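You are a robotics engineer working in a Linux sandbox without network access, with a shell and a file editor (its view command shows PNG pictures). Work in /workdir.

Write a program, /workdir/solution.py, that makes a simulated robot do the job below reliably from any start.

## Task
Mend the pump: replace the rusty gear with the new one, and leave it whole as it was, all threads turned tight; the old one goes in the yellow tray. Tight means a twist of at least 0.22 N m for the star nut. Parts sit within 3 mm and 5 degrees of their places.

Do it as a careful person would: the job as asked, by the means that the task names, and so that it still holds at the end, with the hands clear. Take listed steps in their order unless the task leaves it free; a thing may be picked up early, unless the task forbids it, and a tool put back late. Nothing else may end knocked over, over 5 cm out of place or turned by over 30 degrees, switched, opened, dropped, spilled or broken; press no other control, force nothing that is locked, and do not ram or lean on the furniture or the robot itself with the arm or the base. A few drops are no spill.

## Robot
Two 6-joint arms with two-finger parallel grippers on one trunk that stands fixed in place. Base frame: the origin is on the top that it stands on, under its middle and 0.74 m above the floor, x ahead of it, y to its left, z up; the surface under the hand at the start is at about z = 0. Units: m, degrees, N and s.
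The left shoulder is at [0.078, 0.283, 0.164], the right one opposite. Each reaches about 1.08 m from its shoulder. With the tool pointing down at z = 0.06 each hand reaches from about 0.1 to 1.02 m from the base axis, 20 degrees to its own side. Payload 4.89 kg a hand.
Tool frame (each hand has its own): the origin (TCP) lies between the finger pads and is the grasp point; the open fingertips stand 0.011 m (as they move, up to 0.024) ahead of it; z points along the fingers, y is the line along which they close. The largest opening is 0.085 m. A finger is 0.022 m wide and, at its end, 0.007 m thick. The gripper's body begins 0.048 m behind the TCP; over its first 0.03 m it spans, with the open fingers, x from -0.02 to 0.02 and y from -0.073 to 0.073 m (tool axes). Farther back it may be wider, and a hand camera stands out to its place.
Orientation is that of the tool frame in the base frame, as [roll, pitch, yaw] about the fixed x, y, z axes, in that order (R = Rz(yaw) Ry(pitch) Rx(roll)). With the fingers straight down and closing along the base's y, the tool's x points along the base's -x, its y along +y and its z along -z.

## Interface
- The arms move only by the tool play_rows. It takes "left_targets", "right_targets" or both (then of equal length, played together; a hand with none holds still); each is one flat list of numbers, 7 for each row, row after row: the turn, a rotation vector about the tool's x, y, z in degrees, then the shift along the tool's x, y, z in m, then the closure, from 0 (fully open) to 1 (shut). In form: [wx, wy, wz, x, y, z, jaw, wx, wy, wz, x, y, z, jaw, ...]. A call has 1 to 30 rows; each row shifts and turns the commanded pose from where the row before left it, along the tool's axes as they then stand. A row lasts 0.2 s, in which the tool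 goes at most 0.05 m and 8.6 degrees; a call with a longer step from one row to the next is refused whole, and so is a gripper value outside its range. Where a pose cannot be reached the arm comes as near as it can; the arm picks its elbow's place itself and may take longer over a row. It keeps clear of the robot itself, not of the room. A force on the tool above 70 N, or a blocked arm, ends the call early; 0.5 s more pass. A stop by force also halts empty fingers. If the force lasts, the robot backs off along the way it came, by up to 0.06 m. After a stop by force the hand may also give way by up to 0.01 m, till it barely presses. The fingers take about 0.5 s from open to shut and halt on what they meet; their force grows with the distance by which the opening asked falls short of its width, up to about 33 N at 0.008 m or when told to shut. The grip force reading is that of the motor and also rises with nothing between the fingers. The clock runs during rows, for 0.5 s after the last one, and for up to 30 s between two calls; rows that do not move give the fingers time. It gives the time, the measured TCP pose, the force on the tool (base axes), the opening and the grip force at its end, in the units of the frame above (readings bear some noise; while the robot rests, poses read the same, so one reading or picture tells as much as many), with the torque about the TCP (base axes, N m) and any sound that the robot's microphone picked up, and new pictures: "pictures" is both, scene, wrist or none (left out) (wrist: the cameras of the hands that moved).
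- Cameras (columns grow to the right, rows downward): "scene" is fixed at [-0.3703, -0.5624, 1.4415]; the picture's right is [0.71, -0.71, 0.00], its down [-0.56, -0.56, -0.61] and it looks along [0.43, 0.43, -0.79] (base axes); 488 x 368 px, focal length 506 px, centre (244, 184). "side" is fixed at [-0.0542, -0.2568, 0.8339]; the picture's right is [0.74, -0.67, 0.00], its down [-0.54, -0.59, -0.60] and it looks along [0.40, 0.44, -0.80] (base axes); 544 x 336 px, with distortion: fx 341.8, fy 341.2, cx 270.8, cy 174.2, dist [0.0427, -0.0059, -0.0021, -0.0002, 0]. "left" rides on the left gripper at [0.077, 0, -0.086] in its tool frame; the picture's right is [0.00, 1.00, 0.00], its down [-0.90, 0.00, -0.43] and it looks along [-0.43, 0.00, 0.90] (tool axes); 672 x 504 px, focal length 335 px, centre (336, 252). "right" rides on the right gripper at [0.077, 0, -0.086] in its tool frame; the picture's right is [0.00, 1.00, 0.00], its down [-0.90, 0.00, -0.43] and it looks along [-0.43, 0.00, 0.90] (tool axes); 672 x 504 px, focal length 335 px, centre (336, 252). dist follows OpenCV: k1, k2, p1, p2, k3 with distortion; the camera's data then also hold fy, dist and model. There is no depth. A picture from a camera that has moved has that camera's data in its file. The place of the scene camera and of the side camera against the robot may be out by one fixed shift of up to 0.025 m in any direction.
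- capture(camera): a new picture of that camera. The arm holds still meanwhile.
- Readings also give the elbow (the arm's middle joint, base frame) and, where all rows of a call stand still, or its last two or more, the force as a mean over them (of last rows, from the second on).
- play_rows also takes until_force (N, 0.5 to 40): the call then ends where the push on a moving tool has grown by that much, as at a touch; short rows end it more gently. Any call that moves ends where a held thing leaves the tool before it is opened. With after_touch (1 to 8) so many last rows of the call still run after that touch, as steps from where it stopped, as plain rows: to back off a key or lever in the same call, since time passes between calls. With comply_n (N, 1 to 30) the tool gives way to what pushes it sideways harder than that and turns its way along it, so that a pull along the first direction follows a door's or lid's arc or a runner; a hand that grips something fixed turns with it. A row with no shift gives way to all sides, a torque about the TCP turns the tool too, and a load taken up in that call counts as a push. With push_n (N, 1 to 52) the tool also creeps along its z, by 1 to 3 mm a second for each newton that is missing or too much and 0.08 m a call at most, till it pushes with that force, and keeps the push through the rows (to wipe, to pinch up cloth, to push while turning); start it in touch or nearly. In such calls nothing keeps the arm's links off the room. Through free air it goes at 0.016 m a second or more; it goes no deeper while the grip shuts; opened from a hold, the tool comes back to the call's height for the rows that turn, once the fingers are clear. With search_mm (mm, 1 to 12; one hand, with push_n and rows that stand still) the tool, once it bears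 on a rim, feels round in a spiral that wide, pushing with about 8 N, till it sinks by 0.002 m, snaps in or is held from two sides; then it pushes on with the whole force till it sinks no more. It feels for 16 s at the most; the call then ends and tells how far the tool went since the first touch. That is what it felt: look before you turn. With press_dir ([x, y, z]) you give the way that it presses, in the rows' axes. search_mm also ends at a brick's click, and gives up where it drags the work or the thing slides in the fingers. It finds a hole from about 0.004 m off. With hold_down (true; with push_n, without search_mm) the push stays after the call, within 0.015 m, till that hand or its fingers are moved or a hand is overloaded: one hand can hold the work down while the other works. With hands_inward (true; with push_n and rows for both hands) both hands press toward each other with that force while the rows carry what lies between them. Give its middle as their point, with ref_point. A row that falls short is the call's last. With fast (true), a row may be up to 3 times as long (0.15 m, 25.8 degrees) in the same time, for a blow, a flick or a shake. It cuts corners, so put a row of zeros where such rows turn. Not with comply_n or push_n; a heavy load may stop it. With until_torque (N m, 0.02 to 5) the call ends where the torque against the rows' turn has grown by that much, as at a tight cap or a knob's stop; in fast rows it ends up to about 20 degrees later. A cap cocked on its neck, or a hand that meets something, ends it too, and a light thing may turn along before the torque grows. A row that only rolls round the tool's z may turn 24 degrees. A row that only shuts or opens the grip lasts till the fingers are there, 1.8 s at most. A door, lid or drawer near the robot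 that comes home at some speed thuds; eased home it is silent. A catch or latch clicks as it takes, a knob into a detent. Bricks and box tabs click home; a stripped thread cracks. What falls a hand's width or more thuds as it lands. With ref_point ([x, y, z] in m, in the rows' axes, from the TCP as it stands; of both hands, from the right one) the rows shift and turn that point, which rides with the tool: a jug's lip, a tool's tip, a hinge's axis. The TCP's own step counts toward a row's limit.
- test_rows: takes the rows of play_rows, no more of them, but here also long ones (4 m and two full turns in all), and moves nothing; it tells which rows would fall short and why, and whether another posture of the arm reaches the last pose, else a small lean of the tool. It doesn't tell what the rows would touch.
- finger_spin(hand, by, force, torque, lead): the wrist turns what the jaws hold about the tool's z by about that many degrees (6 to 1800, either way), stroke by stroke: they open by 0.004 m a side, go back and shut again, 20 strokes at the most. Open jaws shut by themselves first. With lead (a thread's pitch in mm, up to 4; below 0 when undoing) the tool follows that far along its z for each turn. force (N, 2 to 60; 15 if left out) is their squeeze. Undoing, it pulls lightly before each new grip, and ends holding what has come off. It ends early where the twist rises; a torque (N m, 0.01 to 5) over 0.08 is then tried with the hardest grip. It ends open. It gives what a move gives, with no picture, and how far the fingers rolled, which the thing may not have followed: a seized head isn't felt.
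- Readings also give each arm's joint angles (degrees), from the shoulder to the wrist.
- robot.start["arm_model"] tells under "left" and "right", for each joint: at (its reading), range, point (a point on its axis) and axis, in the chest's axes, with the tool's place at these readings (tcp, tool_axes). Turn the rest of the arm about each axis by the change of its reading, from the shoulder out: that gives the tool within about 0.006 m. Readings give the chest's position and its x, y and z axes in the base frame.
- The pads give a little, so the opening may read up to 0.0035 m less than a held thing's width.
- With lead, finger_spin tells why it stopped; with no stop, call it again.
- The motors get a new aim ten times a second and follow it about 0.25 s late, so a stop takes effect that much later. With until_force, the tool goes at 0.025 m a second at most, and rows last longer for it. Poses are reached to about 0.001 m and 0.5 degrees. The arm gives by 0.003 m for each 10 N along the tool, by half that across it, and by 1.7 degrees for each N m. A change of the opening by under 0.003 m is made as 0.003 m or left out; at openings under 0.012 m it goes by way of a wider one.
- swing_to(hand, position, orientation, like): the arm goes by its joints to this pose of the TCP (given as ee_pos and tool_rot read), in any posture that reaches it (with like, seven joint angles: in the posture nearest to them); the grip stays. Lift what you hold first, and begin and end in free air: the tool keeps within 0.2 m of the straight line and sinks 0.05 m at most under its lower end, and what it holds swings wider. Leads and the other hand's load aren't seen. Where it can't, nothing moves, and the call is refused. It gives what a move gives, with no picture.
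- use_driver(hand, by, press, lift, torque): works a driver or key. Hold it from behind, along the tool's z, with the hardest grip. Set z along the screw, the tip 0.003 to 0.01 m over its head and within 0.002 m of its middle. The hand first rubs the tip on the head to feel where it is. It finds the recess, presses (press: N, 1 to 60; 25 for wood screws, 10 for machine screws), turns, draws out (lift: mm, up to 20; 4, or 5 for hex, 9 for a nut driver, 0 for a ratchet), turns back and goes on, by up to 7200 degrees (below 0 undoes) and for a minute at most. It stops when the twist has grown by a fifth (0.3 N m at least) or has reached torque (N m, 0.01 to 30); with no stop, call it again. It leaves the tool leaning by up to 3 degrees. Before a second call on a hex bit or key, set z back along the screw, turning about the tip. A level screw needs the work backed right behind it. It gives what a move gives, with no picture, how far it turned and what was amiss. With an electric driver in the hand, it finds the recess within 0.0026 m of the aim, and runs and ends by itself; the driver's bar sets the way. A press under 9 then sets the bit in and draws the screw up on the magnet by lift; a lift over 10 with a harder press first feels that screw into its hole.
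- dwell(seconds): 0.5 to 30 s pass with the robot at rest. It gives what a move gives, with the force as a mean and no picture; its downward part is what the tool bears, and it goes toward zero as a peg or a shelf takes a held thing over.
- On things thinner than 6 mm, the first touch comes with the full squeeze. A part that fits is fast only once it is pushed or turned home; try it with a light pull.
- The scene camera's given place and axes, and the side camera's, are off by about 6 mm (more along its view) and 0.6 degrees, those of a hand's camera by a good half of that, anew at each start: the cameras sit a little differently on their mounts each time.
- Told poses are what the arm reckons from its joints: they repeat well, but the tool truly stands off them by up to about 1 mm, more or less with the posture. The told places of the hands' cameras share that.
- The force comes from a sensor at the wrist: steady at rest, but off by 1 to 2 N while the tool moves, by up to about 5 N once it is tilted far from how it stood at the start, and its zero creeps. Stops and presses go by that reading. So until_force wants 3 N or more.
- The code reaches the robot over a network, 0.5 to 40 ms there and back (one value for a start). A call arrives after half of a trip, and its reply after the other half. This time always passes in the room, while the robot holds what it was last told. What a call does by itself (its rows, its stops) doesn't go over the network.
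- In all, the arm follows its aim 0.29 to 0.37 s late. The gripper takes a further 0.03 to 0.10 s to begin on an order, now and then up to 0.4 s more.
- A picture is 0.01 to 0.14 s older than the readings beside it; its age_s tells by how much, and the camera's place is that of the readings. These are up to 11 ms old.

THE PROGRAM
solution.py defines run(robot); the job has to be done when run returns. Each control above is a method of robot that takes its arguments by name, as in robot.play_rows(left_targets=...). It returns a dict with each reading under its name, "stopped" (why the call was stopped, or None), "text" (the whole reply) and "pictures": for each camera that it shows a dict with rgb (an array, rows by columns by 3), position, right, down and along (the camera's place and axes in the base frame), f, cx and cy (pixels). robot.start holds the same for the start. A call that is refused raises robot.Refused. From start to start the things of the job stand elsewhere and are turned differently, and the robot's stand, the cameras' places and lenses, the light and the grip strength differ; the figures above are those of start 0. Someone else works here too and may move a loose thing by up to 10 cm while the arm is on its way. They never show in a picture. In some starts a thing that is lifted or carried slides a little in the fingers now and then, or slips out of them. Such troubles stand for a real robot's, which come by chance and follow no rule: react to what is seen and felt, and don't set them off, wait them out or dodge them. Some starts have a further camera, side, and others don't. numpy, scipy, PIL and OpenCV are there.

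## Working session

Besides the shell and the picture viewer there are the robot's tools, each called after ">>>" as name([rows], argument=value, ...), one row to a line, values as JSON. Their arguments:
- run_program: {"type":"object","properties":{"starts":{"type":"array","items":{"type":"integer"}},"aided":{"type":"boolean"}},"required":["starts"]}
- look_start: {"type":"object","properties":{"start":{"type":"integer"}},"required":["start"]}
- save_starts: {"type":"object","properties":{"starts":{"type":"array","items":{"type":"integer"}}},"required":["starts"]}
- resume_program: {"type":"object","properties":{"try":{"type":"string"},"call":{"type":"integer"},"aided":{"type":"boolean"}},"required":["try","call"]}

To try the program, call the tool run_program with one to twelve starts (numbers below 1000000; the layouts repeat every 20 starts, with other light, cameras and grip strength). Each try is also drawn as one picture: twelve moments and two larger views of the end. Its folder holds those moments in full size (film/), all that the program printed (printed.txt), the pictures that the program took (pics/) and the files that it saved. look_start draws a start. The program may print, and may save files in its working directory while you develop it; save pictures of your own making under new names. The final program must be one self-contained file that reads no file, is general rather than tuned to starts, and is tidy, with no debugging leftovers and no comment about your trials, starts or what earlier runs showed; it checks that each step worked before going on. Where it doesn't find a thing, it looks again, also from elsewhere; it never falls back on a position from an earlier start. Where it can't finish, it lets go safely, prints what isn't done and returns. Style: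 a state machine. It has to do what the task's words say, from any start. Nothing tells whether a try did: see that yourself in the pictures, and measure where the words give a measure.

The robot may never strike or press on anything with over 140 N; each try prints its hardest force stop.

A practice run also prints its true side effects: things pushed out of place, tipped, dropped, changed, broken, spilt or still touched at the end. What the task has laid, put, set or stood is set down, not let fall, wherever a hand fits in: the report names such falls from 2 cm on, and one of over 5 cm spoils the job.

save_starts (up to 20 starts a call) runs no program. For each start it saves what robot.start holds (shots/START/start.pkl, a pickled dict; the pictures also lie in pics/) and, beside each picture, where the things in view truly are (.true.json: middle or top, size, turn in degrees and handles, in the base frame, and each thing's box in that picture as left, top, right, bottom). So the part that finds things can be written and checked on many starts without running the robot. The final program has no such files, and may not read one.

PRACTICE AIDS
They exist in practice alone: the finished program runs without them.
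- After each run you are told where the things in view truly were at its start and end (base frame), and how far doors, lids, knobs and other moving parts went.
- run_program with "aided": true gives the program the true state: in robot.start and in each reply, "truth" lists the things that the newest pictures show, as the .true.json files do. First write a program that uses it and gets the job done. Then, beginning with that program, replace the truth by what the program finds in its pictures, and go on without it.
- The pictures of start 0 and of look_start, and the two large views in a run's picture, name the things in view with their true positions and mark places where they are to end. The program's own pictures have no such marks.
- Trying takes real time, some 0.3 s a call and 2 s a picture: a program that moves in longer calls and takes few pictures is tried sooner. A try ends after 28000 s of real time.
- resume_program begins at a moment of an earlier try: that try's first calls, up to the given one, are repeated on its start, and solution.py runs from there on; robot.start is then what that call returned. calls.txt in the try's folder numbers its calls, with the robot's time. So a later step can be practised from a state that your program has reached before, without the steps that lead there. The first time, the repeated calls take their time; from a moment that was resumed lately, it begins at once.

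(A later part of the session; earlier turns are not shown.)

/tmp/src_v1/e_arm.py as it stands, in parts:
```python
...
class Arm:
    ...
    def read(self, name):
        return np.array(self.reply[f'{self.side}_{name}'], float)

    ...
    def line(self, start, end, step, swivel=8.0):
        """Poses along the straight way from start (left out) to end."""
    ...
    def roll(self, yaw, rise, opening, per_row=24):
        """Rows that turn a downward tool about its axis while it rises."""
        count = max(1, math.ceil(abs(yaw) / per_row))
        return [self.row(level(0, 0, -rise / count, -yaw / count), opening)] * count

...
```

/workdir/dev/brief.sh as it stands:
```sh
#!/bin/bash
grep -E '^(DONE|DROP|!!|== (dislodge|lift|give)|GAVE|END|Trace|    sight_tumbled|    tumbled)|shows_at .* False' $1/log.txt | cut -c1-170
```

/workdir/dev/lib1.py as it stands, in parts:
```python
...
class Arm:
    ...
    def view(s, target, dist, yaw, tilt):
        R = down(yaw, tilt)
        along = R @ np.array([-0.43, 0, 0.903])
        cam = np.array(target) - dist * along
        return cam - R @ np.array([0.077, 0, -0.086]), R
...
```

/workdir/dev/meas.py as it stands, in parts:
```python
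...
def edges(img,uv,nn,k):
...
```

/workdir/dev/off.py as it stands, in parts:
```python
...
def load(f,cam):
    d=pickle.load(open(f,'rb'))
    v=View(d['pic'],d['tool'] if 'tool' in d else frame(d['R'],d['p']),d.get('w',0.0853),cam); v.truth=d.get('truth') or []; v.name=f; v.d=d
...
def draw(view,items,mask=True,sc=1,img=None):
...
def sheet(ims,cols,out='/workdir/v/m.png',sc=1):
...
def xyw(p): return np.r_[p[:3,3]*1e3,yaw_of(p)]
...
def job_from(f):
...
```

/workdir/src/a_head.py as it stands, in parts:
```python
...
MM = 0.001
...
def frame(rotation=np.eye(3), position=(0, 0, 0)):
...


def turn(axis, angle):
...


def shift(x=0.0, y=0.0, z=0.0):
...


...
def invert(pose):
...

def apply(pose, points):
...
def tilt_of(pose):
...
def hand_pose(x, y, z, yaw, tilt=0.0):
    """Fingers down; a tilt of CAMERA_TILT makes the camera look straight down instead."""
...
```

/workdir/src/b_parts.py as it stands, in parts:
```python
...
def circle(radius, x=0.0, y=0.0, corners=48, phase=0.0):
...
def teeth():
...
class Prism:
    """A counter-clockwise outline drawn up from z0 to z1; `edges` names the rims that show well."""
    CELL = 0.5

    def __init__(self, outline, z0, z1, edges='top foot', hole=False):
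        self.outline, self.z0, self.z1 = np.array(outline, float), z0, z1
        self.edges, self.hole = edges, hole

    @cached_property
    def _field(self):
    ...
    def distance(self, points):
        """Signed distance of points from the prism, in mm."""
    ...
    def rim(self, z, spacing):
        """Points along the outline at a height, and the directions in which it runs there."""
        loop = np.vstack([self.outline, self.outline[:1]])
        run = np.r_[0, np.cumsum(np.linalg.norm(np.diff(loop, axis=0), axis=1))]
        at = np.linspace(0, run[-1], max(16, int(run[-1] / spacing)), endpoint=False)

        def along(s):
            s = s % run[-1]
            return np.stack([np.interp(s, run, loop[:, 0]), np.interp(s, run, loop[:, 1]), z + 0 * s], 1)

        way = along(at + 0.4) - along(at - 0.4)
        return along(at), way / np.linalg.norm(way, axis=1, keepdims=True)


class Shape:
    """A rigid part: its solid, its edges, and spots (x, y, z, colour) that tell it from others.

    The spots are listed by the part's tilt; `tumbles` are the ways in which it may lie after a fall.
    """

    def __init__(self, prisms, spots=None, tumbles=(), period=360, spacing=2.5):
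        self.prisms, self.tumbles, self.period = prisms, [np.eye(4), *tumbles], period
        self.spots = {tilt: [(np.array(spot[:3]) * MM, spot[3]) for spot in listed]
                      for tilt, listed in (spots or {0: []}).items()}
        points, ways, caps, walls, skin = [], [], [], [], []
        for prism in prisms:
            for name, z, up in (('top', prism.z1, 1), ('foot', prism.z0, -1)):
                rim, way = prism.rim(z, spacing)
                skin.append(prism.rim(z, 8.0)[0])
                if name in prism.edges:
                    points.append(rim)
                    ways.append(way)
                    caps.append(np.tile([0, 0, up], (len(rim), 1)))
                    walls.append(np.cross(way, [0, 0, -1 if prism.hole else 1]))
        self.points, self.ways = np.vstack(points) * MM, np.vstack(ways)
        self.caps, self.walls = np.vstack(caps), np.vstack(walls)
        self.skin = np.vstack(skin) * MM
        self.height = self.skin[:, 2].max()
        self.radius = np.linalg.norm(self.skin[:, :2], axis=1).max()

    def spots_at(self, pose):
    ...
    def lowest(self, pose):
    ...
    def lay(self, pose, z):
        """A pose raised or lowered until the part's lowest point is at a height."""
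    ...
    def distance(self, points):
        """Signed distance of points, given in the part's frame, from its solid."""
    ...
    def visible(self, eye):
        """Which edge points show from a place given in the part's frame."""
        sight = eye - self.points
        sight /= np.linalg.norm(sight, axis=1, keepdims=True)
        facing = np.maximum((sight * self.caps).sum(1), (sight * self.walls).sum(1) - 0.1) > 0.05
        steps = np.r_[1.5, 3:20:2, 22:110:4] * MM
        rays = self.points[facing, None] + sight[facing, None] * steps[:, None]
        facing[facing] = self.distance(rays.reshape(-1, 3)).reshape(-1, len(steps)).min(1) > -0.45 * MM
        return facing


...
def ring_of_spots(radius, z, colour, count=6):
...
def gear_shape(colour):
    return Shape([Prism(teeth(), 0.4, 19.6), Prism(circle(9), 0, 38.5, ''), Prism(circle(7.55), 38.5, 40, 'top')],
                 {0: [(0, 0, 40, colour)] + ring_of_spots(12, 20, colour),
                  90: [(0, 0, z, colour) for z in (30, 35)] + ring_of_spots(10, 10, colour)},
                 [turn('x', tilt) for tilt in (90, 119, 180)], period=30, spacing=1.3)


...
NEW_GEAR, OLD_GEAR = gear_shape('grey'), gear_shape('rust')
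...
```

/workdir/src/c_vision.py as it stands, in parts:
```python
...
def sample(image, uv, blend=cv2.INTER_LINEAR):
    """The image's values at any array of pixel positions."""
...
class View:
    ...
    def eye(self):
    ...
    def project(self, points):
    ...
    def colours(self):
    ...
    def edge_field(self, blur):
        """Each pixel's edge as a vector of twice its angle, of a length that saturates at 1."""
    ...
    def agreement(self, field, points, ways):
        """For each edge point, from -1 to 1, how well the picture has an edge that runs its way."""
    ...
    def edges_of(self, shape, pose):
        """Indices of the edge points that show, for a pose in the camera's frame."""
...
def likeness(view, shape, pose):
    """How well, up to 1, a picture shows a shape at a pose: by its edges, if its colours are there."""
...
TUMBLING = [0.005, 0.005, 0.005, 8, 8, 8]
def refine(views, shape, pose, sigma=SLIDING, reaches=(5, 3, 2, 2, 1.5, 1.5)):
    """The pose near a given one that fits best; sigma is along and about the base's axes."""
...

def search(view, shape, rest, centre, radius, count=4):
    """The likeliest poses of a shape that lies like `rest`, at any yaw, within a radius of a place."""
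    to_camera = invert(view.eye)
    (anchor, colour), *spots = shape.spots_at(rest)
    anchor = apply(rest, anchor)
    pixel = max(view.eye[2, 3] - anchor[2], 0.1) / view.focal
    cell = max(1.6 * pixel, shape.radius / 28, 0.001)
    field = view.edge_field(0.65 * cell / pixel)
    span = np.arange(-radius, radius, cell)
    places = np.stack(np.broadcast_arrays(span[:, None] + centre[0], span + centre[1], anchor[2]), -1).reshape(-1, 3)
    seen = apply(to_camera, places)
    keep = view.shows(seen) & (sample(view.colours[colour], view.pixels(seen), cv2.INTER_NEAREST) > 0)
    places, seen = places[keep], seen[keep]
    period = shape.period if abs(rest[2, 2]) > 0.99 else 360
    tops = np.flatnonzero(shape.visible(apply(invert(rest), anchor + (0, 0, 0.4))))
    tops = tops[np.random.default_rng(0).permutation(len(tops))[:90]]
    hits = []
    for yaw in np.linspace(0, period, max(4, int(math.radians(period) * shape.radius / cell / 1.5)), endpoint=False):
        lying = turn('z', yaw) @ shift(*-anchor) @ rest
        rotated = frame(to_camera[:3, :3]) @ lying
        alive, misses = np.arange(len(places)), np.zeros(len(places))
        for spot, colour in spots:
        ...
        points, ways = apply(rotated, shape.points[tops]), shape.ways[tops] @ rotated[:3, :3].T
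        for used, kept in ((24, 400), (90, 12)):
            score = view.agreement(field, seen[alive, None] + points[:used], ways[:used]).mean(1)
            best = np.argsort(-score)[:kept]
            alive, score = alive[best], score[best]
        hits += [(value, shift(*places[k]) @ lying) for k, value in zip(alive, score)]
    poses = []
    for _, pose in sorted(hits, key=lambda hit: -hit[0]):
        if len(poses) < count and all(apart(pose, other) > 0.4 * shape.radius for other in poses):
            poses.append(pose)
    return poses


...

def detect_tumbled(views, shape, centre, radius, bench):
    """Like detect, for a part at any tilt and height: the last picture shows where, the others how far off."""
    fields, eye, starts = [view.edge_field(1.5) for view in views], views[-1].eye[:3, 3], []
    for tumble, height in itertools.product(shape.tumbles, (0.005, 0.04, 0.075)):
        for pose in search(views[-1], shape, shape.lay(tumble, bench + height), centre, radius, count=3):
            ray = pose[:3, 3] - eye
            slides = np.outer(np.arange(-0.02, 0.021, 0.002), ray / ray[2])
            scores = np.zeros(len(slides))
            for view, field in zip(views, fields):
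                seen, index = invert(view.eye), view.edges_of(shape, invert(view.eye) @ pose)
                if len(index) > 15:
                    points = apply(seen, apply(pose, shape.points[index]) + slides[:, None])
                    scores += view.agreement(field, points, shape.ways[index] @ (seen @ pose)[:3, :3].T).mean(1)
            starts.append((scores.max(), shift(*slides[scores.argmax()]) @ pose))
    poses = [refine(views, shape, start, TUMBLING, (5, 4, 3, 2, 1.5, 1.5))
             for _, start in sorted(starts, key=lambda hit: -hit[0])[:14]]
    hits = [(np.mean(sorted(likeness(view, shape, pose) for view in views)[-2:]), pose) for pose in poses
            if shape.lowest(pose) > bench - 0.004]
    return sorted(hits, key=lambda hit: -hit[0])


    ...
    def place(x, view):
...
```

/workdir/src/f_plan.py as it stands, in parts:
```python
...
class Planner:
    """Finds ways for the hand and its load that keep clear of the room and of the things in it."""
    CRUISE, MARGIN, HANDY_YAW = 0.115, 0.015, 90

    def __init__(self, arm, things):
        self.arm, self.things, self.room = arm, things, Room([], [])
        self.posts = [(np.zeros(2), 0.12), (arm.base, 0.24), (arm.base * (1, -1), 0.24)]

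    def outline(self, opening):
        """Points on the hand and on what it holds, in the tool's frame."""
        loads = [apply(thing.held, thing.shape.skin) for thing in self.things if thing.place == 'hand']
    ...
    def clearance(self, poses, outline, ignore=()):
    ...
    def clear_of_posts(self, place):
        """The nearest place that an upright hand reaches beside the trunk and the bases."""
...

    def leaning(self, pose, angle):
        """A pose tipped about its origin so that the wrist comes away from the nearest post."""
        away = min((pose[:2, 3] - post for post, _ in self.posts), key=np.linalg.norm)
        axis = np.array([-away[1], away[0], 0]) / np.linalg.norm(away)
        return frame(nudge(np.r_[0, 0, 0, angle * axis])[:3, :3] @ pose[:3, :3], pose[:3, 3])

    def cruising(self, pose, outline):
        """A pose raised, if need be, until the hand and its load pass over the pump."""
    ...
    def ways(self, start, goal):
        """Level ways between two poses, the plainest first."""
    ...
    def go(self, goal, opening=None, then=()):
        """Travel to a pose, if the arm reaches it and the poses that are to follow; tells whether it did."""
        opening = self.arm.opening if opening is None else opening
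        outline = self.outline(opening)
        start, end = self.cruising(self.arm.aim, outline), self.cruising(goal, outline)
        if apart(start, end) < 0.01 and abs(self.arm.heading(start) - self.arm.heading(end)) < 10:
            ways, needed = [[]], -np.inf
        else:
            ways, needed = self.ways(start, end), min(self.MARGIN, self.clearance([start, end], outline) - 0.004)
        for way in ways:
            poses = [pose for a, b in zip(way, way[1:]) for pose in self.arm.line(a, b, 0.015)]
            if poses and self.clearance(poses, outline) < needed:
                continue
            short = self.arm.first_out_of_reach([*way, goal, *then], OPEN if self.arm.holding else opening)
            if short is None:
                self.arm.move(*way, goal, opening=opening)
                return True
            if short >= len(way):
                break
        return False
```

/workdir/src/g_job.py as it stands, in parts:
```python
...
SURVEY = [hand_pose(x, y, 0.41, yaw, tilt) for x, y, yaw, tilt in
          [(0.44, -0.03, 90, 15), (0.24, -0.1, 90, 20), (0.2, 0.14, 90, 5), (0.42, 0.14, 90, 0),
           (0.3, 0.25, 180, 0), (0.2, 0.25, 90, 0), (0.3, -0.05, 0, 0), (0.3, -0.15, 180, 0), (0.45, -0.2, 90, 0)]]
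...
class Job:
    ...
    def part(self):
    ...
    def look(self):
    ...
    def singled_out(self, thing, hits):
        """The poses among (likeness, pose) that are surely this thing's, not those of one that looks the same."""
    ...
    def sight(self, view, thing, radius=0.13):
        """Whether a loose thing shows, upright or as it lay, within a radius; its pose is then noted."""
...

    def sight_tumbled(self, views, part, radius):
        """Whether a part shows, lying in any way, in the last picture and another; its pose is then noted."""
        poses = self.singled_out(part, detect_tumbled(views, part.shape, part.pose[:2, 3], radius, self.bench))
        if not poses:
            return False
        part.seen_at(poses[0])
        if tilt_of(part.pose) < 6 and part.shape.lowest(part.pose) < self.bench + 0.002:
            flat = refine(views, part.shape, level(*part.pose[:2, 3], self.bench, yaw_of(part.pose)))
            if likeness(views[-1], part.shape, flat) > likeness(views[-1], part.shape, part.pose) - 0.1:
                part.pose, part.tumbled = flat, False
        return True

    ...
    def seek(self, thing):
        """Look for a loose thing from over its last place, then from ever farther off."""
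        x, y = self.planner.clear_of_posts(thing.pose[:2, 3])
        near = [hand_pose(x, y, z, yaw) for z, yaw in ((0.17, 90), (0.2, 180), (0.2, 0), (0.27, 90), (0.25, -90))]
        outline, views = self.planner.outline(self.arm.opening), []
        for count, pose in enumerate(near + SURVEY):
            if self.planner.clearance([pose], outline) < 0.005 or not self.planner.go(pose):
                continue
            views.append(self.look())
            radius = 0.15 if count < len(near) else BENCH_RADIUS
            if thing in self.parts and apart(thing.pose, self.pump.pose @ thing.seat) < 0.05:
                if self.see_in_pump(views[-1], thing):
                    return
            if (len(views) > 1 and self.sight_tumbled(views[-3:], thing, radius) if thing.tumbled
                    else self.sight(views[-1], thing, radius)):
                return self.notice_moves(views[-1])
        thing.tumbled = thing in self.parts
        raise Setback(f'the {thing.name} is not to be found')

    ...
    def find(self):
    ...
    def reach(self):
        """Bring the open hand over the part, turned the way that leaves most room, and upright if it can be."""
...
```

```bash
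cd /workdir; dev/brief.sh $(ls -d runs/* | tail -1) | head -90
```

```text
DONE after setbacks 0 held [ -0.3  -0.1 -47.2  -0.4   0.2]
DROP 1 0.06700478872620558 0.0
    tumbled 43s 0.59 [424.  41.  31.  84.  91.] | 0.57 [465.  61.  48. -90.  92.] | 0.51 [444.  31. 106.  95.  87.] | 0.49 [425.  51.  78.  88.  92.]
    sight_tumbled new gear True True [423.7  40.8  30.7  24.4  91. ] mid [443.7  40.1  30.3] true [0.404, 0.05, 0.017] -45.0 121
!!  Setback stopped in row 22 (right hand): the force on the tool passed its limit at 70 N (the readings are from after the stop); the commanded pose is now the measured 
    tumbled 10s 0.42 [ 616.   16.   67. -171.   82.] | 0.40 [ 599.   11.   85. -166.   82.] | 0.32 [405. 233.  48.  81.  95.] | 0.31 [571.  40.  45.  -4. 119.]
    sight_tumbled new gear False True [423.7  40.8  30.7  24.4  91. ] mid [443.7  40.1  30.3] true [0.398, 0.105, 0.017] 80.0 120
    tumbled 37s 0.54 [ 446.  146.   86. -102.  116.] | 0.44 [466. 199.  61.  20.  97.] | 0.44 [436.  45.  43. -92. 117.] | 0.44 [437.  58.  43. -92. 117.]
    sight_tumbled new gear True True [446.4 145.8  86.2 -41.9 115.8] mid [429.  150.6  77.5] true [0.398, 0.105, 0.017] 80.0 120
    shows_at new gear False [446.4 145.8  86.2 -41.9 115.8] 0.21 true [0.398, 0.105, 0.017] 80.0 120
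!!  Setback the new gear is no longer where it was [408.1 156.9 137.5 -16.9 150.1]
    tumbled 8s 0.50 [478.  10.  78.   9.  98.] | 0.48 [ 439.  138.   77. -104.   85.] | 0.44 [ 418.   97.   79. -103.  116.] | 0.42 [ 599.   10.   85. -167.   82.]
    sight_tumbled new gear True True [477.6  10.   77.8 128.7  97.6] mid [481.2  -9.5  75.2] true [0.398, 0.105, 0.017] 80.0 120
    shows_at new gear False [477.6  10.   77.8 128.7  97.6] 0.11 true [0.398, 0.105, 0.017] 80.0 120
!!  Setback the new gear is no longer where it was [487.2 -35.3 142.9  99.1 152.8]
!!  Setback the arm fell short [442.3 -39.6 408.1  86.  167.1]
    tumbled 10s 0.51 [ 683.   45.   38. -167.   82.] | 0.51 [ 679.   45.   33. -167.   82.] | 0.50 [ 684.   46.   36. -167.   82.] | 0.50 [ 684.   44.   47. -166.   82.]
    sight_tumbled new gear True True [682.8  45.   38.3 -46.7  82. ] mid [677.9  64.2  41.1] true [0.398, 0.105, 0.017] 80.0 120
!!  Setback stopped in row 17 (right hand): the force on the tool passed its limit at 70 N (the readings are from after the stop); the commanded pose is now the measured 
    tumbled 5s 0.73 [ 582.    8.   34. -162.   84.] | 0.72 [ 591.   11.   36. -161.   84.] | 0.69 [ 592.    8.   67. -160.   84.] | 0.67 [ 565.   -1.   69. -160.   84.]
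    sight_tumbled new gear True True [582.    8.4  33.9 -41.9  83.8] mid [575.3  27.2  36.1] true [0.398, 0.105, 0.017] 80.0 120
!!  Setback stopped in row 30 (right hand): the force on the tool passed its limit at 70 N (the readings are from after the stop); the commanded pose is now the measured 
    tumbled 6s 0.71 [570.  70.  56.  18. 100.] | 0.70 [573.  74.  42.  17. 100.] | 0.67 [583.  76.  46.  18. 100.] | 0.66 [589.  82.  24.  18. 100.]
    sight_tumbled new gear True True [ 570.1   70.1   56.1 -102.   100.3] mid [576.1  51.4  52.5] true [0.398, 0.105, 0.017] 80.0 120
!!  Setback stopped in row 18 (right hand): the force on the tool passed its limit at 70 N (the readings are from after the stop); the commanded pose is now the measured 
GAVE UP
END real 637 cpu 128 clock 591
```

```bash
cd /workdir/dev; python3 - <<'E'
from off import *
run='../runs/024_start24'; job=job_from(sorted(glob.glob(run+'/*reach.pk'))[0]); part=job.new_gear
sheet([draw(load(run+'/v%03d.pkl'%n,job.camera),[(NEW_GEAR,part.pose)]) for n in (1,2)]+[draw(load(run+'/v%03d.pkl'%n,job.camera),[]) for n in (3,4)],2)
E
head -30 ../runs/024_start24/log.txt | cut -c1-150; cat t14.py
```

```text
DONE after setbacks 0 held [ -0.3  -0.1 -47.2  -0.4   0.2]
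    play 13  [390.3  30.9 111.3  53.3  24.7] e [ 0.1  0.4 -0. ] F [-1.2 -0.3 -2.2] Mz 0.04 w 18.1  
    play 3  [390.   30.  114.   53.3  24.7] e [-0.  -0.2 -0.2] F [-1.4 -0.9 -0.9] Mz 0.03 w 23.9  
DROP 1 0.06700478872620558 0.0
== recover ('fit', 'new gear')  clock 399 real 305 cpu 7 call 3
    play 2  [390.2  29.9 141.2  53.3  24.7] e [ 0.1 -0.2  0.1] F [-1.1 -1.  -0.5] Mz 0.01 w 23.9  
    play 1  [390.2  29.8 141.1  53.3  24.7] e [ 0.1 -0.3  0. ] F [-0.9 -0.9 -0.4] Mz 0.00 w 84.0  
== find ('fit', 'new gear')  clock 401 real 308 cpu 7 call 5
    play 12  [378.2  14.1 199.9  -0.2   0.1] e [ 0.   0.1 -0.1] F [-0.9  0.1  0. ] Mz 0.00 w 84.0  
  look 1 [378.2  14.1 199.9  -0.2   0.1] w 84.0
    play 19  [439.6 -29.5 409.6  89.8  15.1] e [-0.3  0.2 -0.3] F [-0.2 -0.4  0.1] Mz 0.01 w 84.0  
  look 2 [439.6 -29.5 409.6  89.8  15.1] w 84.0
    tumbled 43s 0.59 [424.  41.  31.  84.  91.] | 0.57 [465.  61.  48. -90.  92.] | 0.51 [444.  31. 106.  95.  87.] | 0.49 [425.  51.  78.  88.  92.]
    sight_tumbled new gear True True [423.7  40.8  30.7  24.4  91. ] mid [443.7  40.1  30.3] true [0.404, 0.05, 0.017] -45.0 121
== reach ('fit', 'new gear')  clock 409 real 360 cpu 50 call 11
    play 23  [470.8  39.4 182.4 177.9  29.4] e [0. 0. 0.] F [-1.4 -1.4  4.1] Mz -0.12 w 42.0 row 22 (right hand): the force on the tool passed its lim
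!!  Setback stopped in row 22 (right hand): the force on the tool passed its limit at 70 N (the readings are from after the stop); the commanded pose 
== recover ('fit', 'new gear')  clock 444 real 390 cpu 50 call 13
    play 2  [470.6  39.7 186.3 177.9  30.1] e [-0.1  0.1 -0.5] F [-0.3 -1.3 -1.1] Mz -0.11 w 42.0  
    play 1  [470.6  39.7 186.2 177.9  30.2] e [-0.1  0.1 -0.6] F [-0.2 -1.2 -1. ] Mz -0.10 w 84.4  
== find ('fit', 'new gear')  clock 446 real 393 cpu 50 call 15
    play 20  [441.3 -29.6 409.9  90.1  14.9] e [ 0.1  0.2 -0.1] F [-0.6  0.  -0.5] Mz 0.02 w 84.4  
  look 3 [441.3 -29.6 409.9  90.1  14.9] w 84.4
    play 8  [239.8 -99.9 410.4  90.1  19.9] e [-0.1  0.1  0.1] F [-0.8 -0.1 -0.4] Mz 0.03 w 84.4  
  look 4 [239.8 -99.9 410.4  90.1  19.9] w 84.4
    tumbled 10s 0.42 [ 616.   16.   67. -171.   82.] | 0.40 [ 599.   11.   85. -166.   82.] | 0.32 [405. 233.  48.  81.  95.] | 0.31 [571.  40.  45.  
    sight_tumbled new gear False True [423.7  40.8  30.7  24.4  91. ] mid [443.7  40.1  30.3] true [0.398, 0.105, 0.017] 80.0 120
    play 9  [200.  139.9 410.   90.2   5.2] e [ 0.1 -0.  -0. ] F [-0.1 -1.   0.1] Mz 0.00 w 84.4  
  look 5 [200.  139.9 410.   90.2   5.2] w 84.4
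    tumbled 37s 0.54 [ 446.  146.   86. -102.  116.] | 0.44 [466. 199.  61.  20.  97.] | 0.44 [436.  45.  43. -92. 117.] | 0.44 [437.  58.  43. -92. 1
from off import *
cam=Camera(); vs=[load(f,cam) for f in sorted(glob.glob('/workdir/runs/020_start24/v*.pkl'))[-4:]]
cam.mount,cam.bench_hue=vs[0].d['mount'],vs[0].d['hue']
t0=time.time(); r=detect_tumbled([vs[0],vs[2]],NUT,(0.25,-0.02),0.15,0.0); print(time.time()-t0)
for s,p in r[:8]: print(round(s,2),xyw(p),round(tilt_of(p),1))
for v in vs: print([round(s,2) for s,_ in detect(v,NUT,(0.25,-0.02),0.15)], round(likeness(v,NUT,r[0][1]),2))
ims=[]
for v in vs:
    im=draw(v,[(NUT,r[0][1])],False,4); u=(v.project(r[0][1][:3,3])*4).astype(int); ims.append(cv2.resize(im[max(0,u[1]-200):u[1]+200,u[0]-200:u[0]+200],(300,300)))
sheet(ims,4)
```

View /workdir/v/m.png

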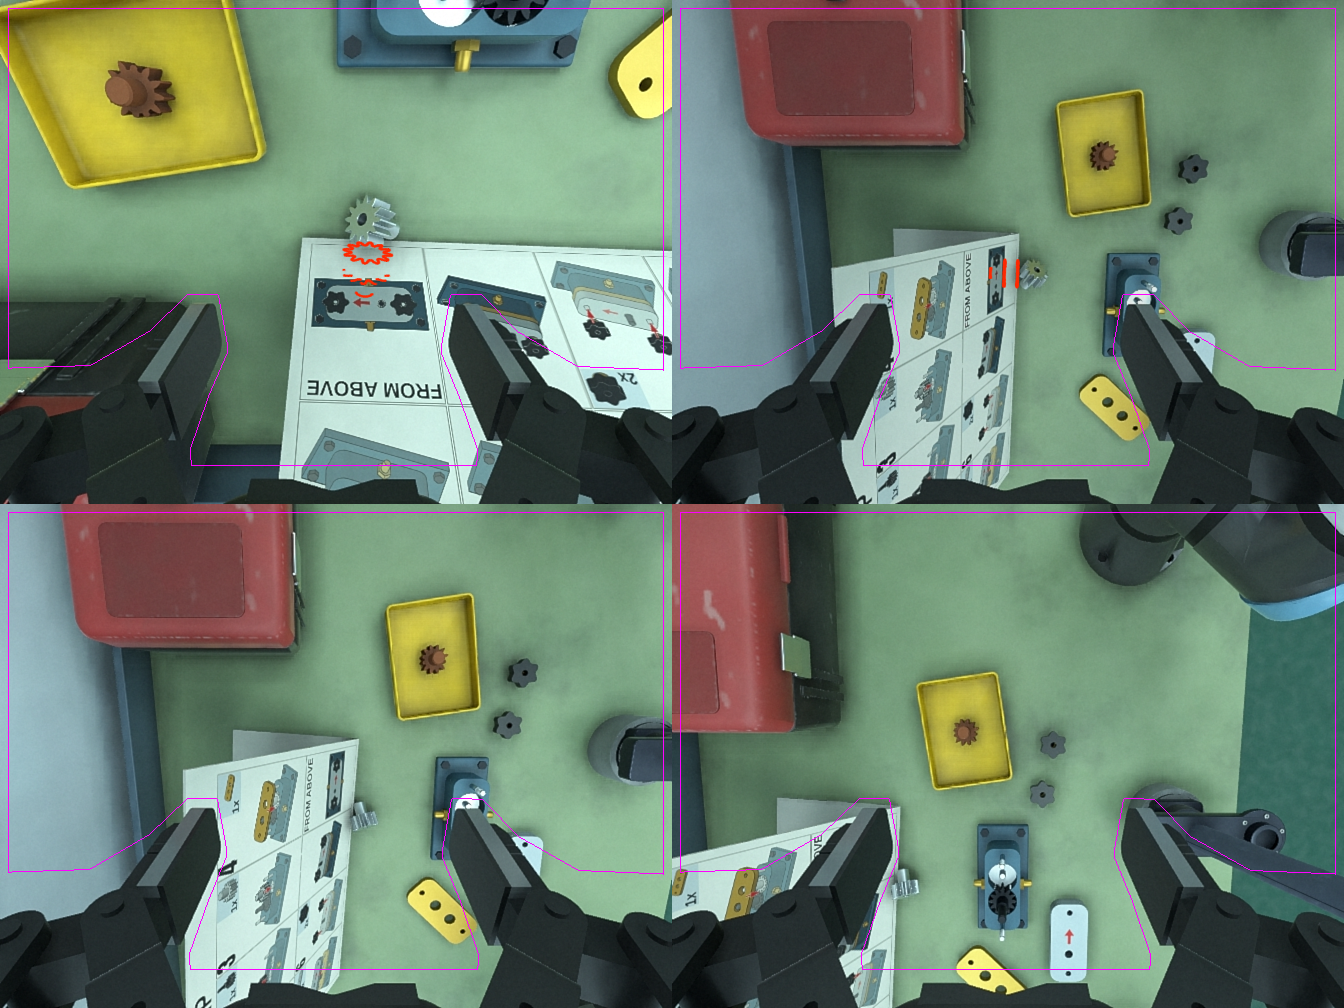

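```bash
cd /workdir; cp -r src /tmp/src_v2; python3 - <<'E'
p='src/b_parts.py'; s=open(p).read()
s=s.replace('''    """A counter-clockwise outline drawn up from z0 to z1; `edges` names the rims that show well."""''',
'''    """A counter-clockwise outline drawn up from z0 to z1; `edges` names those that show well."""''')
s=s.replace('''        return along(at), way / np.linalg.norm(way, axis=1, keepdims=True)
''','''        return along(at), way / np.linalg.norm(way, axis=1, keepdims=True)

    def edge_points(self, spacing):
        """Points on the edges, as rows of: place, way of the edge, and normals of the faces that meet there."""
        up, rows = np.array([0.0, 0.0, 1.0]), [np.zeros((0, 4, 3))]
        for name, z, cap in (('top', self.z1, up), ('foot', self.z0, -up)):
            if name in self.edges:
                rim, way = self.rim(z, spacing)
                rows.append(np.stack(np.broadcast_arrays(rim, way, cap, np.cross(way, -up if self.hole else up)), 1))
        if 'side' in self.edges:
            corners = np.c_[self.outline, np.zeros(len(self.outline))]
            walls = np.cross(np.roll(corners, -1, 0) - corners, up)
            walls /= np.linalg.norm(walls, axis=1, keepdims=True)
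            rows += [np.stack(np.broadcast_arrays(corners + z * up, up, np.roll(walls, 1, 0), walls), 1)
                     for z in np.arange(self.z0 + spacing, self.z1 - spacing / 2, 1.5 * spacing)]
        return np.vstack(rows)
''')
old=s[s.index("        points, ways, caps, walls, skin = [], [], [], [], []"):s.index("        self.height = self.skin")]
s=s.replace(old,'''        edges = np.vstack([prism.edge_points(spacing) for prism in prisms])
        self.points, self.ways, self.faces = edges[:, 0] * MM, edges[:, 1], edges[:, 2:]
        self.skin = np.vstack([prism.rim(z, 8.0)[0] for prism in prisms for z in (prism.z1, prism.z0)]) * MM
''')
s=s.replace('''        """Which edge points show from a place given in the part's frame."""''','''        """Which edge points show from a place given in the part's frame; sides show as silhouettes."""''')
s=s.replace('''        facing = np.maximum((sight * self.caps).sum(1), (sight * self.walls).sum(1) - 0.1) > 0.05
''','''        first, second = (sight[:, None] * self.faces).sum(2).T
        facing = np.where(self.ways[:, 2] > 0, (first * second < 0) & (np.abs(sight[:, 2]) < 0.7),
                          (first > 0.05) | (second > 0.15))
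''')
s=s.replace('''    return Shape([Prism(teeth(), 0.4, 19.6), Prism(circle(9), 0, 38.5, ''), Prism(circle(7.55), 38.5, 40, 'top')],
''','''    return Shape([Prism(teeth(), 0.4, 19.6, 'top foot side'), Prism(circle(9, corners=24), 19.6, 38.5, 'side'),
                  Prism(circle(7.55), 38.5, 40, 'top'), Prism(circle(4), 0.4, 16, 'foot', True)],
''')
open(p,'w').write(s)
E
cd dev; cat > t17.py <<'E'
from off import *
run=sys.argv[1]; job=job_from(sorted(glob.glob(run+'/*reach.pk'))[0]); part=[p for p in job.parts if sys.argv[2] in p.name][0]
vs=[load(run+'/v%03d.pkl'%int(n),job.camera) for n in sys.argv[3:]]
t=[t for v in vs for t in v.truth if sys.argv[2] in t['name']][0]; print(t)
best=[]
for yaw in range(0,360,20):
  for ph in (0,10,20):
    p=turn('z',yaw)@turn('x',t['tilt'])@turn('z',ph); p=shift(*(np.array(t['centre'])-apply(p,np.array([0,0,part.shape.height/2]))))@p
    p=refine(vs,part.shape,p,TUMBLING,(5,4,3,2,1.5,1.5)); sp=part.shape.spots; part.shape.spots={0:[]}
    best.append((np.mean([likeness(v,part.shape,p) for v in vs]),p)); part.shape.spots=sp
s,pose=max(best,key=lambda b:b[0]); print(s,xyw(pose),tilt_of(pose),apply(pose,np.array([0,0,0.02]))*1e3, part.shape.lowest(pose))
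ims=[]
for v in vs:
    c=v.project(apply(pose,np.array([0,0,part.shape.height/2]))).astype(int); R=int(part.shape.radius*2.2*v.focal/np.linalg.norm(v.eye[:3,3]-pose[:3,3]))
    im=draw(v,[(part.shape,pose)],sc=6); raw=cv2.resize(v.rgb,None,fx=6,fy=6,interpolation=cv2.INTER_CUBIC)
    hits=[]
    for s,col in part.shape.spots_at(pose):
        u=v.project(apply(pose,s)); hit=sample(v.colours[col],u,cv2.INTER_NEAREST); hits.append([round(float(t),2) for t in sample(v.tone,u)]); cv2.circle(im,tuple((u*6).astype(int)),4,(0,255,0) if hit else (0,0,255),-1)
    print('%.2f'%likeness(v,part.shape,pose),hits)
    for i in (im,raw):
        i=cv2.copyMakeBorder(i,600,600,600,600,cv2.BORDER_CONSTANT)
        ims.append(cv2.resize(i[600+6*(c[1]-R):600+6*(c[1]+R),600+6*(c[0]-R):600+6*(c[0]+R)],(400,400)))
sheet(ims[::2]+ims[1::2],len(ims)//2)
E
python3 t17.py ../runs/024_start24 'new gear' 1 2
```

```text
{'name': 'new gear', 'centre': [0.404, 0.05, 0.017], 'size': [0.041, 0.041, 0.04], 'yaw': -45.0, 'tilt': 121, 'foot_top_z': [-0.017, 0.051]}
0.5265038541944562 [394.97  34.63  29.54 163.49] 119.98429513382436 [403.44  49.74  19.54] 0.002678041421802887
0.57 [[0.05, 0.22, -0.02], [0.07, 0.21, 0.11], [0.04, 0.19, -0.04], [0.06, 0.23, 0.03], [0.05, 0.19, -0.1], [0.04, 0.05, -0.03], [0.04, 0.25, -0.73], [0.04, 0.01, -0.07]]
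0.40 [[0.04, 0.22, -0.18], [0.06, 0.21, 0.04], [0.06, 0.07, -0.08], [0.07, 0.16, -0.02], [0.08, 0.12, -0.07], [0.1, 0.02, -0.09], [0.1, -0.1, -0.22], [0.08, -0.12, -0.44]]
```

View /workdir/v/m.png

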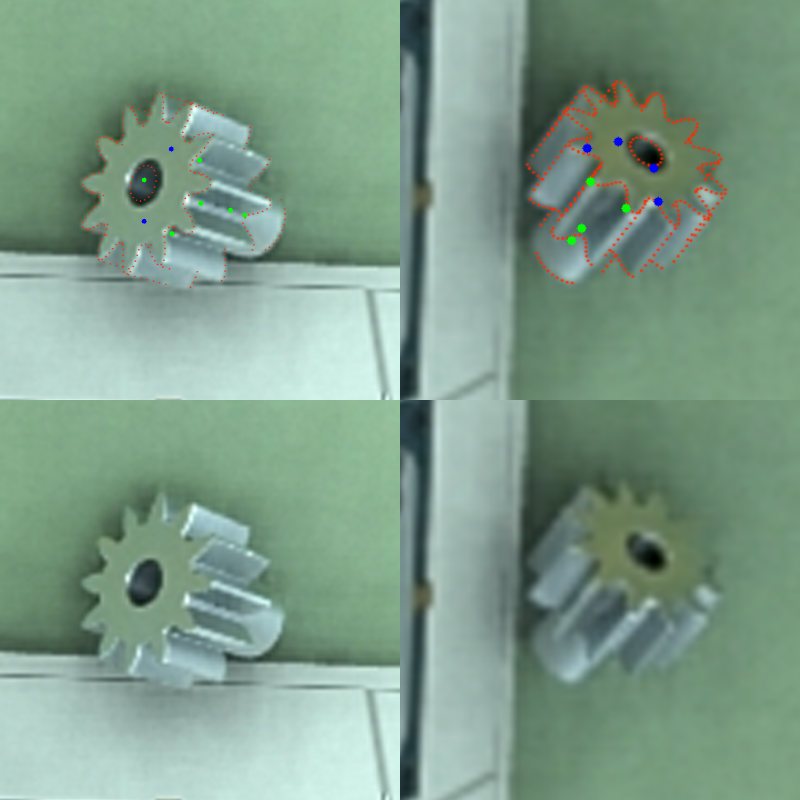

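```bash
cd /workdir; python3 - <<'E'
p='src/b_parts.py'; s=open(p).read()
s=s.replace("Prism(circle(9, corners=24), 19.6, 38.5, 'side')","Prism(circle(9, corners=24), 0, 38.5, 'side')").replace("Prism(circle(4), 0.4, 16, 'foot', True)","Prism(circle(4), 0, 16, 'foot', True)")
s=s.replace("90: [(0, 0, z, colour) for z in (30, 35)] + ring_of_spots(10, 10, colour)}","90: [(0, 0, z, colour) for z in (24, 14, 19, 30, 35)]}")
s=s.replace("(90, 119, 180)","(90, 120, 180)")
open(p,'w').write(s)

p='src/c_vision.py'; s=open(p).read()
old=s[s.index("def detect_tumbled"):s.index("        for pose in search(views[-1], shape, shape.lay")]
s=s.replace(old,'''def detect_tumbled(views, shape, grounds):
    """Like detect, for a part at any tilt: the last picture shows where, the others how far off.

    `grounds` lists (centre, radius, height) of what it may lie on.
    """
    fields, eye, starts = [view.edge_field(1.5) for view in views], views[-1].eye[:3, 3], []
    for tumble, (centre, radius, height) in itertools.product(shape.tumbles, grounds):
''')
s=s.replace("search(views[-1], shape, shape.lay(tumble, bench + height), centre, radius, count=3)","search(views[-1], shape, shape.lay(tumble, height), centre, radius, count=4)")
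s=s.replace('''for view in views)[-2:]), pose) for pose in poses
            if shape.lowest(pose) > bench - 0.004]''','''for view in views)[-2:]), pose) for pose in poses]''')
open(p,'w').write(s)

p='src/g_job.py'; s=open(p).read()
s=s.replace('''        poses = self.singled_out(part, detect_tumbled(views, part.shape, part.pose[:2, 3], radius, self.bench))
        if not poses:
''','''        grounds = [(part.pose[:2, 3], radius, self.bench + 0.003)]
        grounds += [(self.pump.pose[:2, 3], 0.08, self.bench + height) for height in (0.04, 0.07)]
        hits = [hit for hit in detect_tumbled(views, part.shape, grounds) if self.rests(part, hit[1])]
        poses = self.singled_out(part, hits)
        if not poses:
''')
s=s.replace('''    def sight_tumbled(self''','''    def rests(self, part, pose):
        """Whether a part at a pose would lie on the bench or on a known thing."""
        body, height = apply(pose, part.shape.skin), part.shape.lowest(pose) - self.bench
        others = [thing for thing in self.planner.things if thing.place == 'bench' and thing is not part]
        return height > -0.004 and min(height, *(thing.distance(body).min() for thing in others)) < 0.005

    def sight_tumbled(self''')
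open(p,'w').write(s)
E
cd dev; cat > t14.py <<'E'
from off import *
run=sys.argv[1]; job=job_from(sorted(glob.glob(run+'/*find.pk'))[0]); part=[p for p in job.parts if sys.argv[2] in p.name][0]
for group in sys.argv[3:]:
    vs=[load(run+'/v%03d.pkl'%int(n),job.camera) for n in group.split(',')]
    t=[t for v in vs for t in v.truth if part.name.split()[-1] in t['name'] and part.name.split()[0] in t['name']+'front']
    t0=time.time()
    grounds=[(part.pose[:2,3],float(os.environ.get('R',0.15)),0.003)]+[(job.pump.pose[:2,3],0.08,h) for h in (0.04,0.07)]
    r=detect_tumbled(vs,part.shape,grounds)
    print(group,'%.0fs'%(time.time()-t0),t[-1]['centre'] if t else '',t[-1]['tilt'] if t else '')
    for s,p in r[:4]: print('   %.2f'%s,(apply(p,np.array([0,0,part.shape.height/2]))*1e3).round(),round(tilt_of(p)),job.rests(part,p))
E
python3 t14.py ../runs/024_start24 'new gear' 1,2 2,1 3,4 3,4,5 6,7 9,10 11,12
```

```text
1,2 7s [0.404, 0.05, 0.017] 121
   0.39 [446.  80.   2.] 89 False
   0.38 [443.  19.  42.] 91 False
   0.37 [446.  86.   6.] 86 False
   0.36 [454.  70.  42.] 112 False
2,1 13s [0.404, 0.05, 0.017] 121
   0.33 [446.  78.   2.] 120 False
   0.32 [447.  50.  -0.] 120 False
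   0.32 [447.  58.  -1.] 119 False
   0.29 [441.  11.   6.] 120 False
3,4 6s [0.398, 0.105, 0.017] 120
   0.43 [401. 107.  10.] 113 False
   0.30 [407. 134.  -4.] 120 False
   0.29 [251. 192.  40.] 120 False
   0.27 [245.  80.  62.] 74 True
3,4,5 9s [0.398, 0.105, 0.017] 120
   0.38 [240.  69.  36.] 87 True
   0.32 [481.  72.  -5.] 121 False
   0.30 [531.  -3.  13.] 76 False
   0.29 [246.  83.  47.] 81 True
6,7 6s [0.398, 0.105, 0.017] 120
   0.32 [428.  19.  38.] 88 False
   0.25 [269.  44. 109.] 114 True
   0.25 [459.  91.  18.] 108 True
   0.25 [218.  76.   0.] 115 False
9,10 5s [0.398, 0.105, 0.017] 120
   0.42 [456.  67.  41.] 91 False
   0.41 [457.  73.  43.] 89 False
   0.39 [457.  54.  44.] 92 False
   0.35 [457.  25.  42.] 92 False
11,12 3s [0.398, 0.105, 0.017] 120
   0.45 [398. 103.  18.] 114 True
   0.34 [242.  62.  52.] 113 True
   0.33 [239.  66.  44.] 114 True
   0.30 [250.  61.  49.] 88 True
```

```bash
cd /workdir/dev; cat > t18.py <<'E'
from off import *
run='../runs/024_start24'; job=job_from(sorted(glob.glob(run+'/*find.pk'))[0]); part=job.new_gear; shape=part.shape
vs=[load(run+'/v%03d.pkl'%int(n),job.camera) for n in (1,2)]
p=turn('z',163.49-0)@turn('x',120)
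best=[]
for yaw in range(0,360,10):
    p=turn('z',yaw)@turn('x',120); p=shift(*(np.array([0.404,0.05,0.017])-apply(p,np.array([0,0,0.02]))))@p
    p=refine(vs,shape,p,TUMBLING,(5,4,3,2,1.5,1.5)); best.append((np.mean([likeness(v,shape,p) for v in vs]),p))
s,true=max(best,key=lambda b:b[0]); print(s,xyw(true))
for v in vs:
    pixel=(v.eye[2,3]-0.02)/v.focal; cell=max(1.6*pixel,shape.radius/28,0.001); print('cell',cell,pixel)
    for blur in (0.65*cell/pixel,0.5,1.5):
        field=v.edge_field(blur)
        def sc(p,top):
            q=invert(v.eye)@p
            i=np.flatnonzero(shape.visible(apply(invert(p),p[:3,3]+(0,0,0.4)))) if top else v.edges_of(shape,q)
            return v.agreement(field,apply(q,shape.points[i]),shape.ways[i]@q[:3,:3].T).mean()
        print(blur,'true top %.2f own %.2f'%(sc(true,1),sc(true,0)))
        for p in search(v,shape,shape.lay(turn('x',120),0.003),part.pose[:2,3],0.15,6): print('    ',xyw(p).round(),'%.2f %.2f'%(sc(p,1),sc(p,0)), job.planner.room.distance(p[:3,3]))
E
python3 t18.py
```

```text
0.49875590840057016 [394.52  35.41  28.92 152.98]
cell 0.0012742843882250696 0.0007964277426406684
1.0400000000000003 true top 0.41 own 0.35
     [452.  72.  30. -93.] 0.48 0.37 -0.0275
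     [449.  14.  30. -87.] 0.45 0.28 -0.0275
     [450.  46.  30. -93.] 0.46 0.35 -0.0275
     [452.  55.  30. -87.] 0.44 0.34 -0.0275
     [457. 152.  30. -98.] 0.43 0.29 -0.0275
     [ 478.  152.   30. -104.] 0.44 0.19 -0.052500000000000005
0.5 true top 0.47 own 0.44
     [452.  72.  30. -93.] 0.50 0.39 -0.0275
     [449.  14.  30. -87.] 0.37 0.22 -0.0275
     [450.  46.  30. -93.] 0.45 0.34 -0.0275
     [452.  55.  30. -87.] 0.43 0.34 -0.0275
     [457. 152.  30. -98.] 0.40 0.28 -0.0275
     [ 478.  152.   30. -104.] 0.38 0.16 -0.052500000000000005
1.5 true top 0.35 own 0.28
     [452.  72.  30. -93.] 0.45 0.35 -0.0275
     [449.  14.  30. -87.] 0.44 0.27 -0.0275
     [450.  46.  30. -93.] 0.44 0.34 -0.0275
     [452.  55.  30. -87.] 0.42 0.32 -0.0275
     [457. 152.  30. -98.] 0.42 0.28 -0.0275
     [ 478.  152.   30. -104.] 0.43 0.18 -0.052500000000000005
cell 0.0023544474260941677 0.0014715296413088546
1.0400000000000003 true top 0.18 own 0.19
     [210.  75.  30.  82.] 0.34 0.25 0.1747004514666935
     [448.  94.  30.  21.] 0.31 0.31 -0.0275
     [466. 102.  30.  31.] 0.21 0.22 -0.0425
     [507. 132.  30.  21.] 0.24 0.23 -0.0775
     [470. 109.  30.  31.] 0.23 0.24 -0.047221359549995796
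     [530. 118.  30. -93.] 0.18 0.20 -0.10299875621120891
0.5 true top 0.26 own 0.27
     [210.  75.  30.  82.] 0.36 0.27 0.1747004514666935
     [448.  94.  30.  21.] 0.29 0.29 -0.0275
     [466. 102.  30.  31.] 0.20 0.21 -0.0425
     [507. 132.  30.  21.] 0.23 0.22 -0.0775
     [470. 109.  30.  31.] 0.23 0.24 -0.047221359549995796
     [530. 118.  30. -93.] 0.17 0.18 -0.10299875621120891
1.5 true top 0.13 own 0.14
     [210.  75.  30.  82.] 0.30 0.22 0.1747004514666935
     [448.  94.  30.  21.] 0.27 0.27 -0.0275
     [466. 102.  30.  31.] 0.21 0.21 -0.0425
     [507. 132.  30.  21.] 0.22 0.21 -0.0775
     [470. 109.  30.  31.] 0.22 0.22 -0.047221359549995796
     [530. 118.  30. -93.] 0.18 0.20 -0.10299875621120891
```

```bash
cd /workdir; python3 - <<'E'
p='src/c_vision.py'; s=open(p).read()
s=s.replace('''def search(view, shape, rest, centre, radius, count=4):
    """The likeliest poses of a shape that lies like `rest`, at any yaw, within a radius of a place."""''','''def search(view, shape, rest, centre, radius, room=None):
    """The likeliest poses of a shape that lies like `rest`, at any yaw, near a place and in the open."""''')
s=s.replace('''    places, seen = places[keep], seen[keep]
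    period''','''    if room:
        keep &= room.distance(places) > -0.013
    places, seen = places[keep], seen[keep]
    period''')
s=s.replace("if len(poses) < count and all","if len(poses) < 4 and all")
s=s.replace("def detect_tumbled(views, shape, grounds):","def detect_tumbled(views, shape, grounds, room):")
s=s.replace("shape.lay(tumble, height), centre, radius, count=4)","shape.lay(tumble, height), centre, radius, room)")
open(p,'w').write(s)

p='src/g_job.py'; s=open(p).read()
s=s.replace('''        hits = [hit for hit in detect_tumbled(views, part.shape, grounds) if self.rests(part, hit[1])]
        poses = self.singled_out(part, hits)
''','''        hits = detect_tumbled(views, part.shape, grounds, self.planner.room)
        poses = [pose for pose in self.singled_out(part, hits) if self.rests(part, pose)]
''')
old=s[s.index("        x, y = self.planner.clear_of_posts(thing.pose[:2, 3])"):s.index("            views.append(self.look())\n            radius")]
s=s.replace(old,'''        near, views = list(self.planner.lookouts(thing.pose[:2, 3])), []
        for count, pose in enumerate(near + SURVEY):
            if not self.planner.go(pose):
                continue
''')
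open(p,'w').write(s)

p='src/f_plan.py'; s=open(p).read()
s=s.replace('''    def leaning(self''','''    def lookouts(self, place):
        """Poses from which the camera sees a place from near by, each from another side or height."""
        outline = self.outline(self.arm.opening)
        for z, yaw in ((0.17, 90), (0.2, 180), (0.2, 0), (0.27, 90), (0.25, -90)):
            for offset in ((0, 0), *circle(0.04, corners=8), *circle(0.08, corners=8)):
                pose = hand_pose(*self.clear_of_posts(place + offset), z, yaw)
                if self.clearance([pose], outline) > 0.008:
                    yield pose
                    break

    def leaning(self''')
s=s.replace('''        start, end = self.cruising(self.arm.aim, outline), self.cruising(goal, outline)
''','''        start, end = self.cruising(self.arm.aim, outline), self.cruising(goal, outline)
        if self.clearance(self.arm.line(end, goal, 0.015), outline, self.things) < -self.ROUGHNESS:
            return False
''')
s=s.replace("CRUISE, MARGIN, HANDY_YAW = 0.115, 0.015, 90","CRUISE, MARGIN, ROUGHNESS, HANDY_YAW = 0.115, 0.015, 0.004, 90")
s=s.replace("self.clearance([start, end], outline) - 0.004)","self.clearance([start, end], outline) - self.ROUGHNESS)")
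open(p,'w').write(s)
E
cd dev; sed -i 's/detect_tumbled(vs,part.shape,grounds)/detect_tumbled(vs,part.shape,grounds,job.planner.room)/' t14.py;  python3 t14.py ../runs/024_start24 'new gear' 1,2 2,1 3,4 3,4,5 6,7 9,10 11,12; python3 t14.py ../runs/022_start24 'front' 2,3 5,6;  python3 t14.py ../runs/023_start24 'front' 53,54 51,52
```

```text
1,2 5s [0.404, 0.05, 0.017] 121
   0.38 [443.  20.  36.] 91 False
   0.35 [443.  15.  39.] 92 False
   0.33 [445.  84.  -2.] 89 False
   0.33 [443.  41.  -4.] 89 False
2,1 9s [0.404, 0.05, 0.017] 121
   0.33 [446.  78.   2.] 120 False
   0.32 [447.  50.  -0.] 120 False
   0.32 [447.  58.  -1.] 119 False
   0.29 [441.  11.   6.] 120 False
3,4 8s [0.398, 0.105, 0.017] 120
   0.43 [401. 107.  10.] 113 False
   0.30 [407. 134.  -4.] 120 False
   0.29 [251. 192.  40.] 120 False
   0.27 [245.  80.  62.] 74 True
3,4,5 9s [0.398, 0.105, 0.017] 120
   0.41 [399. 103.  18.] 112 True
   0.41 [435. 139.  40.] 115 False
   0.38 [240.  69.  36.] 87 True
   0.33 [427.  13.   1.] 116 False
6,7 5s [0.398, 0.105, 0.017] 120
   0.59 [399. 105.  17.] 120 True
   0.35 [431.  47.  13.] 85 False
   0.32 [428.  19.  38.] 88 False
   0.27 [429.  21.   9.] 90 False
9,10 5s [0.398, 0.105, 0.017] 120
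   0.49 [398. 106.  16.] 120 True
   0.39 [400. 102.  23.] 109 False
   0.29 [257.  62.  75.] 115 True
   0.28 [413. 111.   3.] 74 False
11,12 5s [0.398, 0.105, 0.017] 120
   0.45 [398. 103.  18.] 114 True
   0.42 [398. 104.  19.] 118 True
   0.34 [242.  62.  52.] 113 True
   0.33 [239.  66.  44.] 114 True
2,3 16s [0.304, -0.142, 0.019] 51
   0.83 [245. 152.  88.] 0 True
   0.82 [ 304. -142.   18.] 52 True
   0.49 [254.  27.  12.] 89 False
   0.47 [ 302. -146.    8.] 22 False
5,6 15s [0.304, -0.142, 0.019] 51
   0.37 [271.  73.  16.] 52 True
   0.35 [242.  43.  25.] 53 True
   0.32 [272.  73.  30.] 54 True
   0.31 [281.  72.  34.] 55 True
53,54 17s [0.239, -0.023, 0.018] 90
   0.86 [245. 152.  88.] 1 True
   0.76 [239. -23.  16.] 90 True
   0.46 [252.  40.  25.] 94 True
   0.42 [245.  44.   8.] 56 False
51,52 20s [0.239, -0.023, 0.018] 90
   0.44 [240. -28.  23.] 90 False
   0.41 [249.  34.  32.] 54 True
   0.39 [231. -28.  22.] 89 True
   0.39 [244.  49.  11.] 54 False
```

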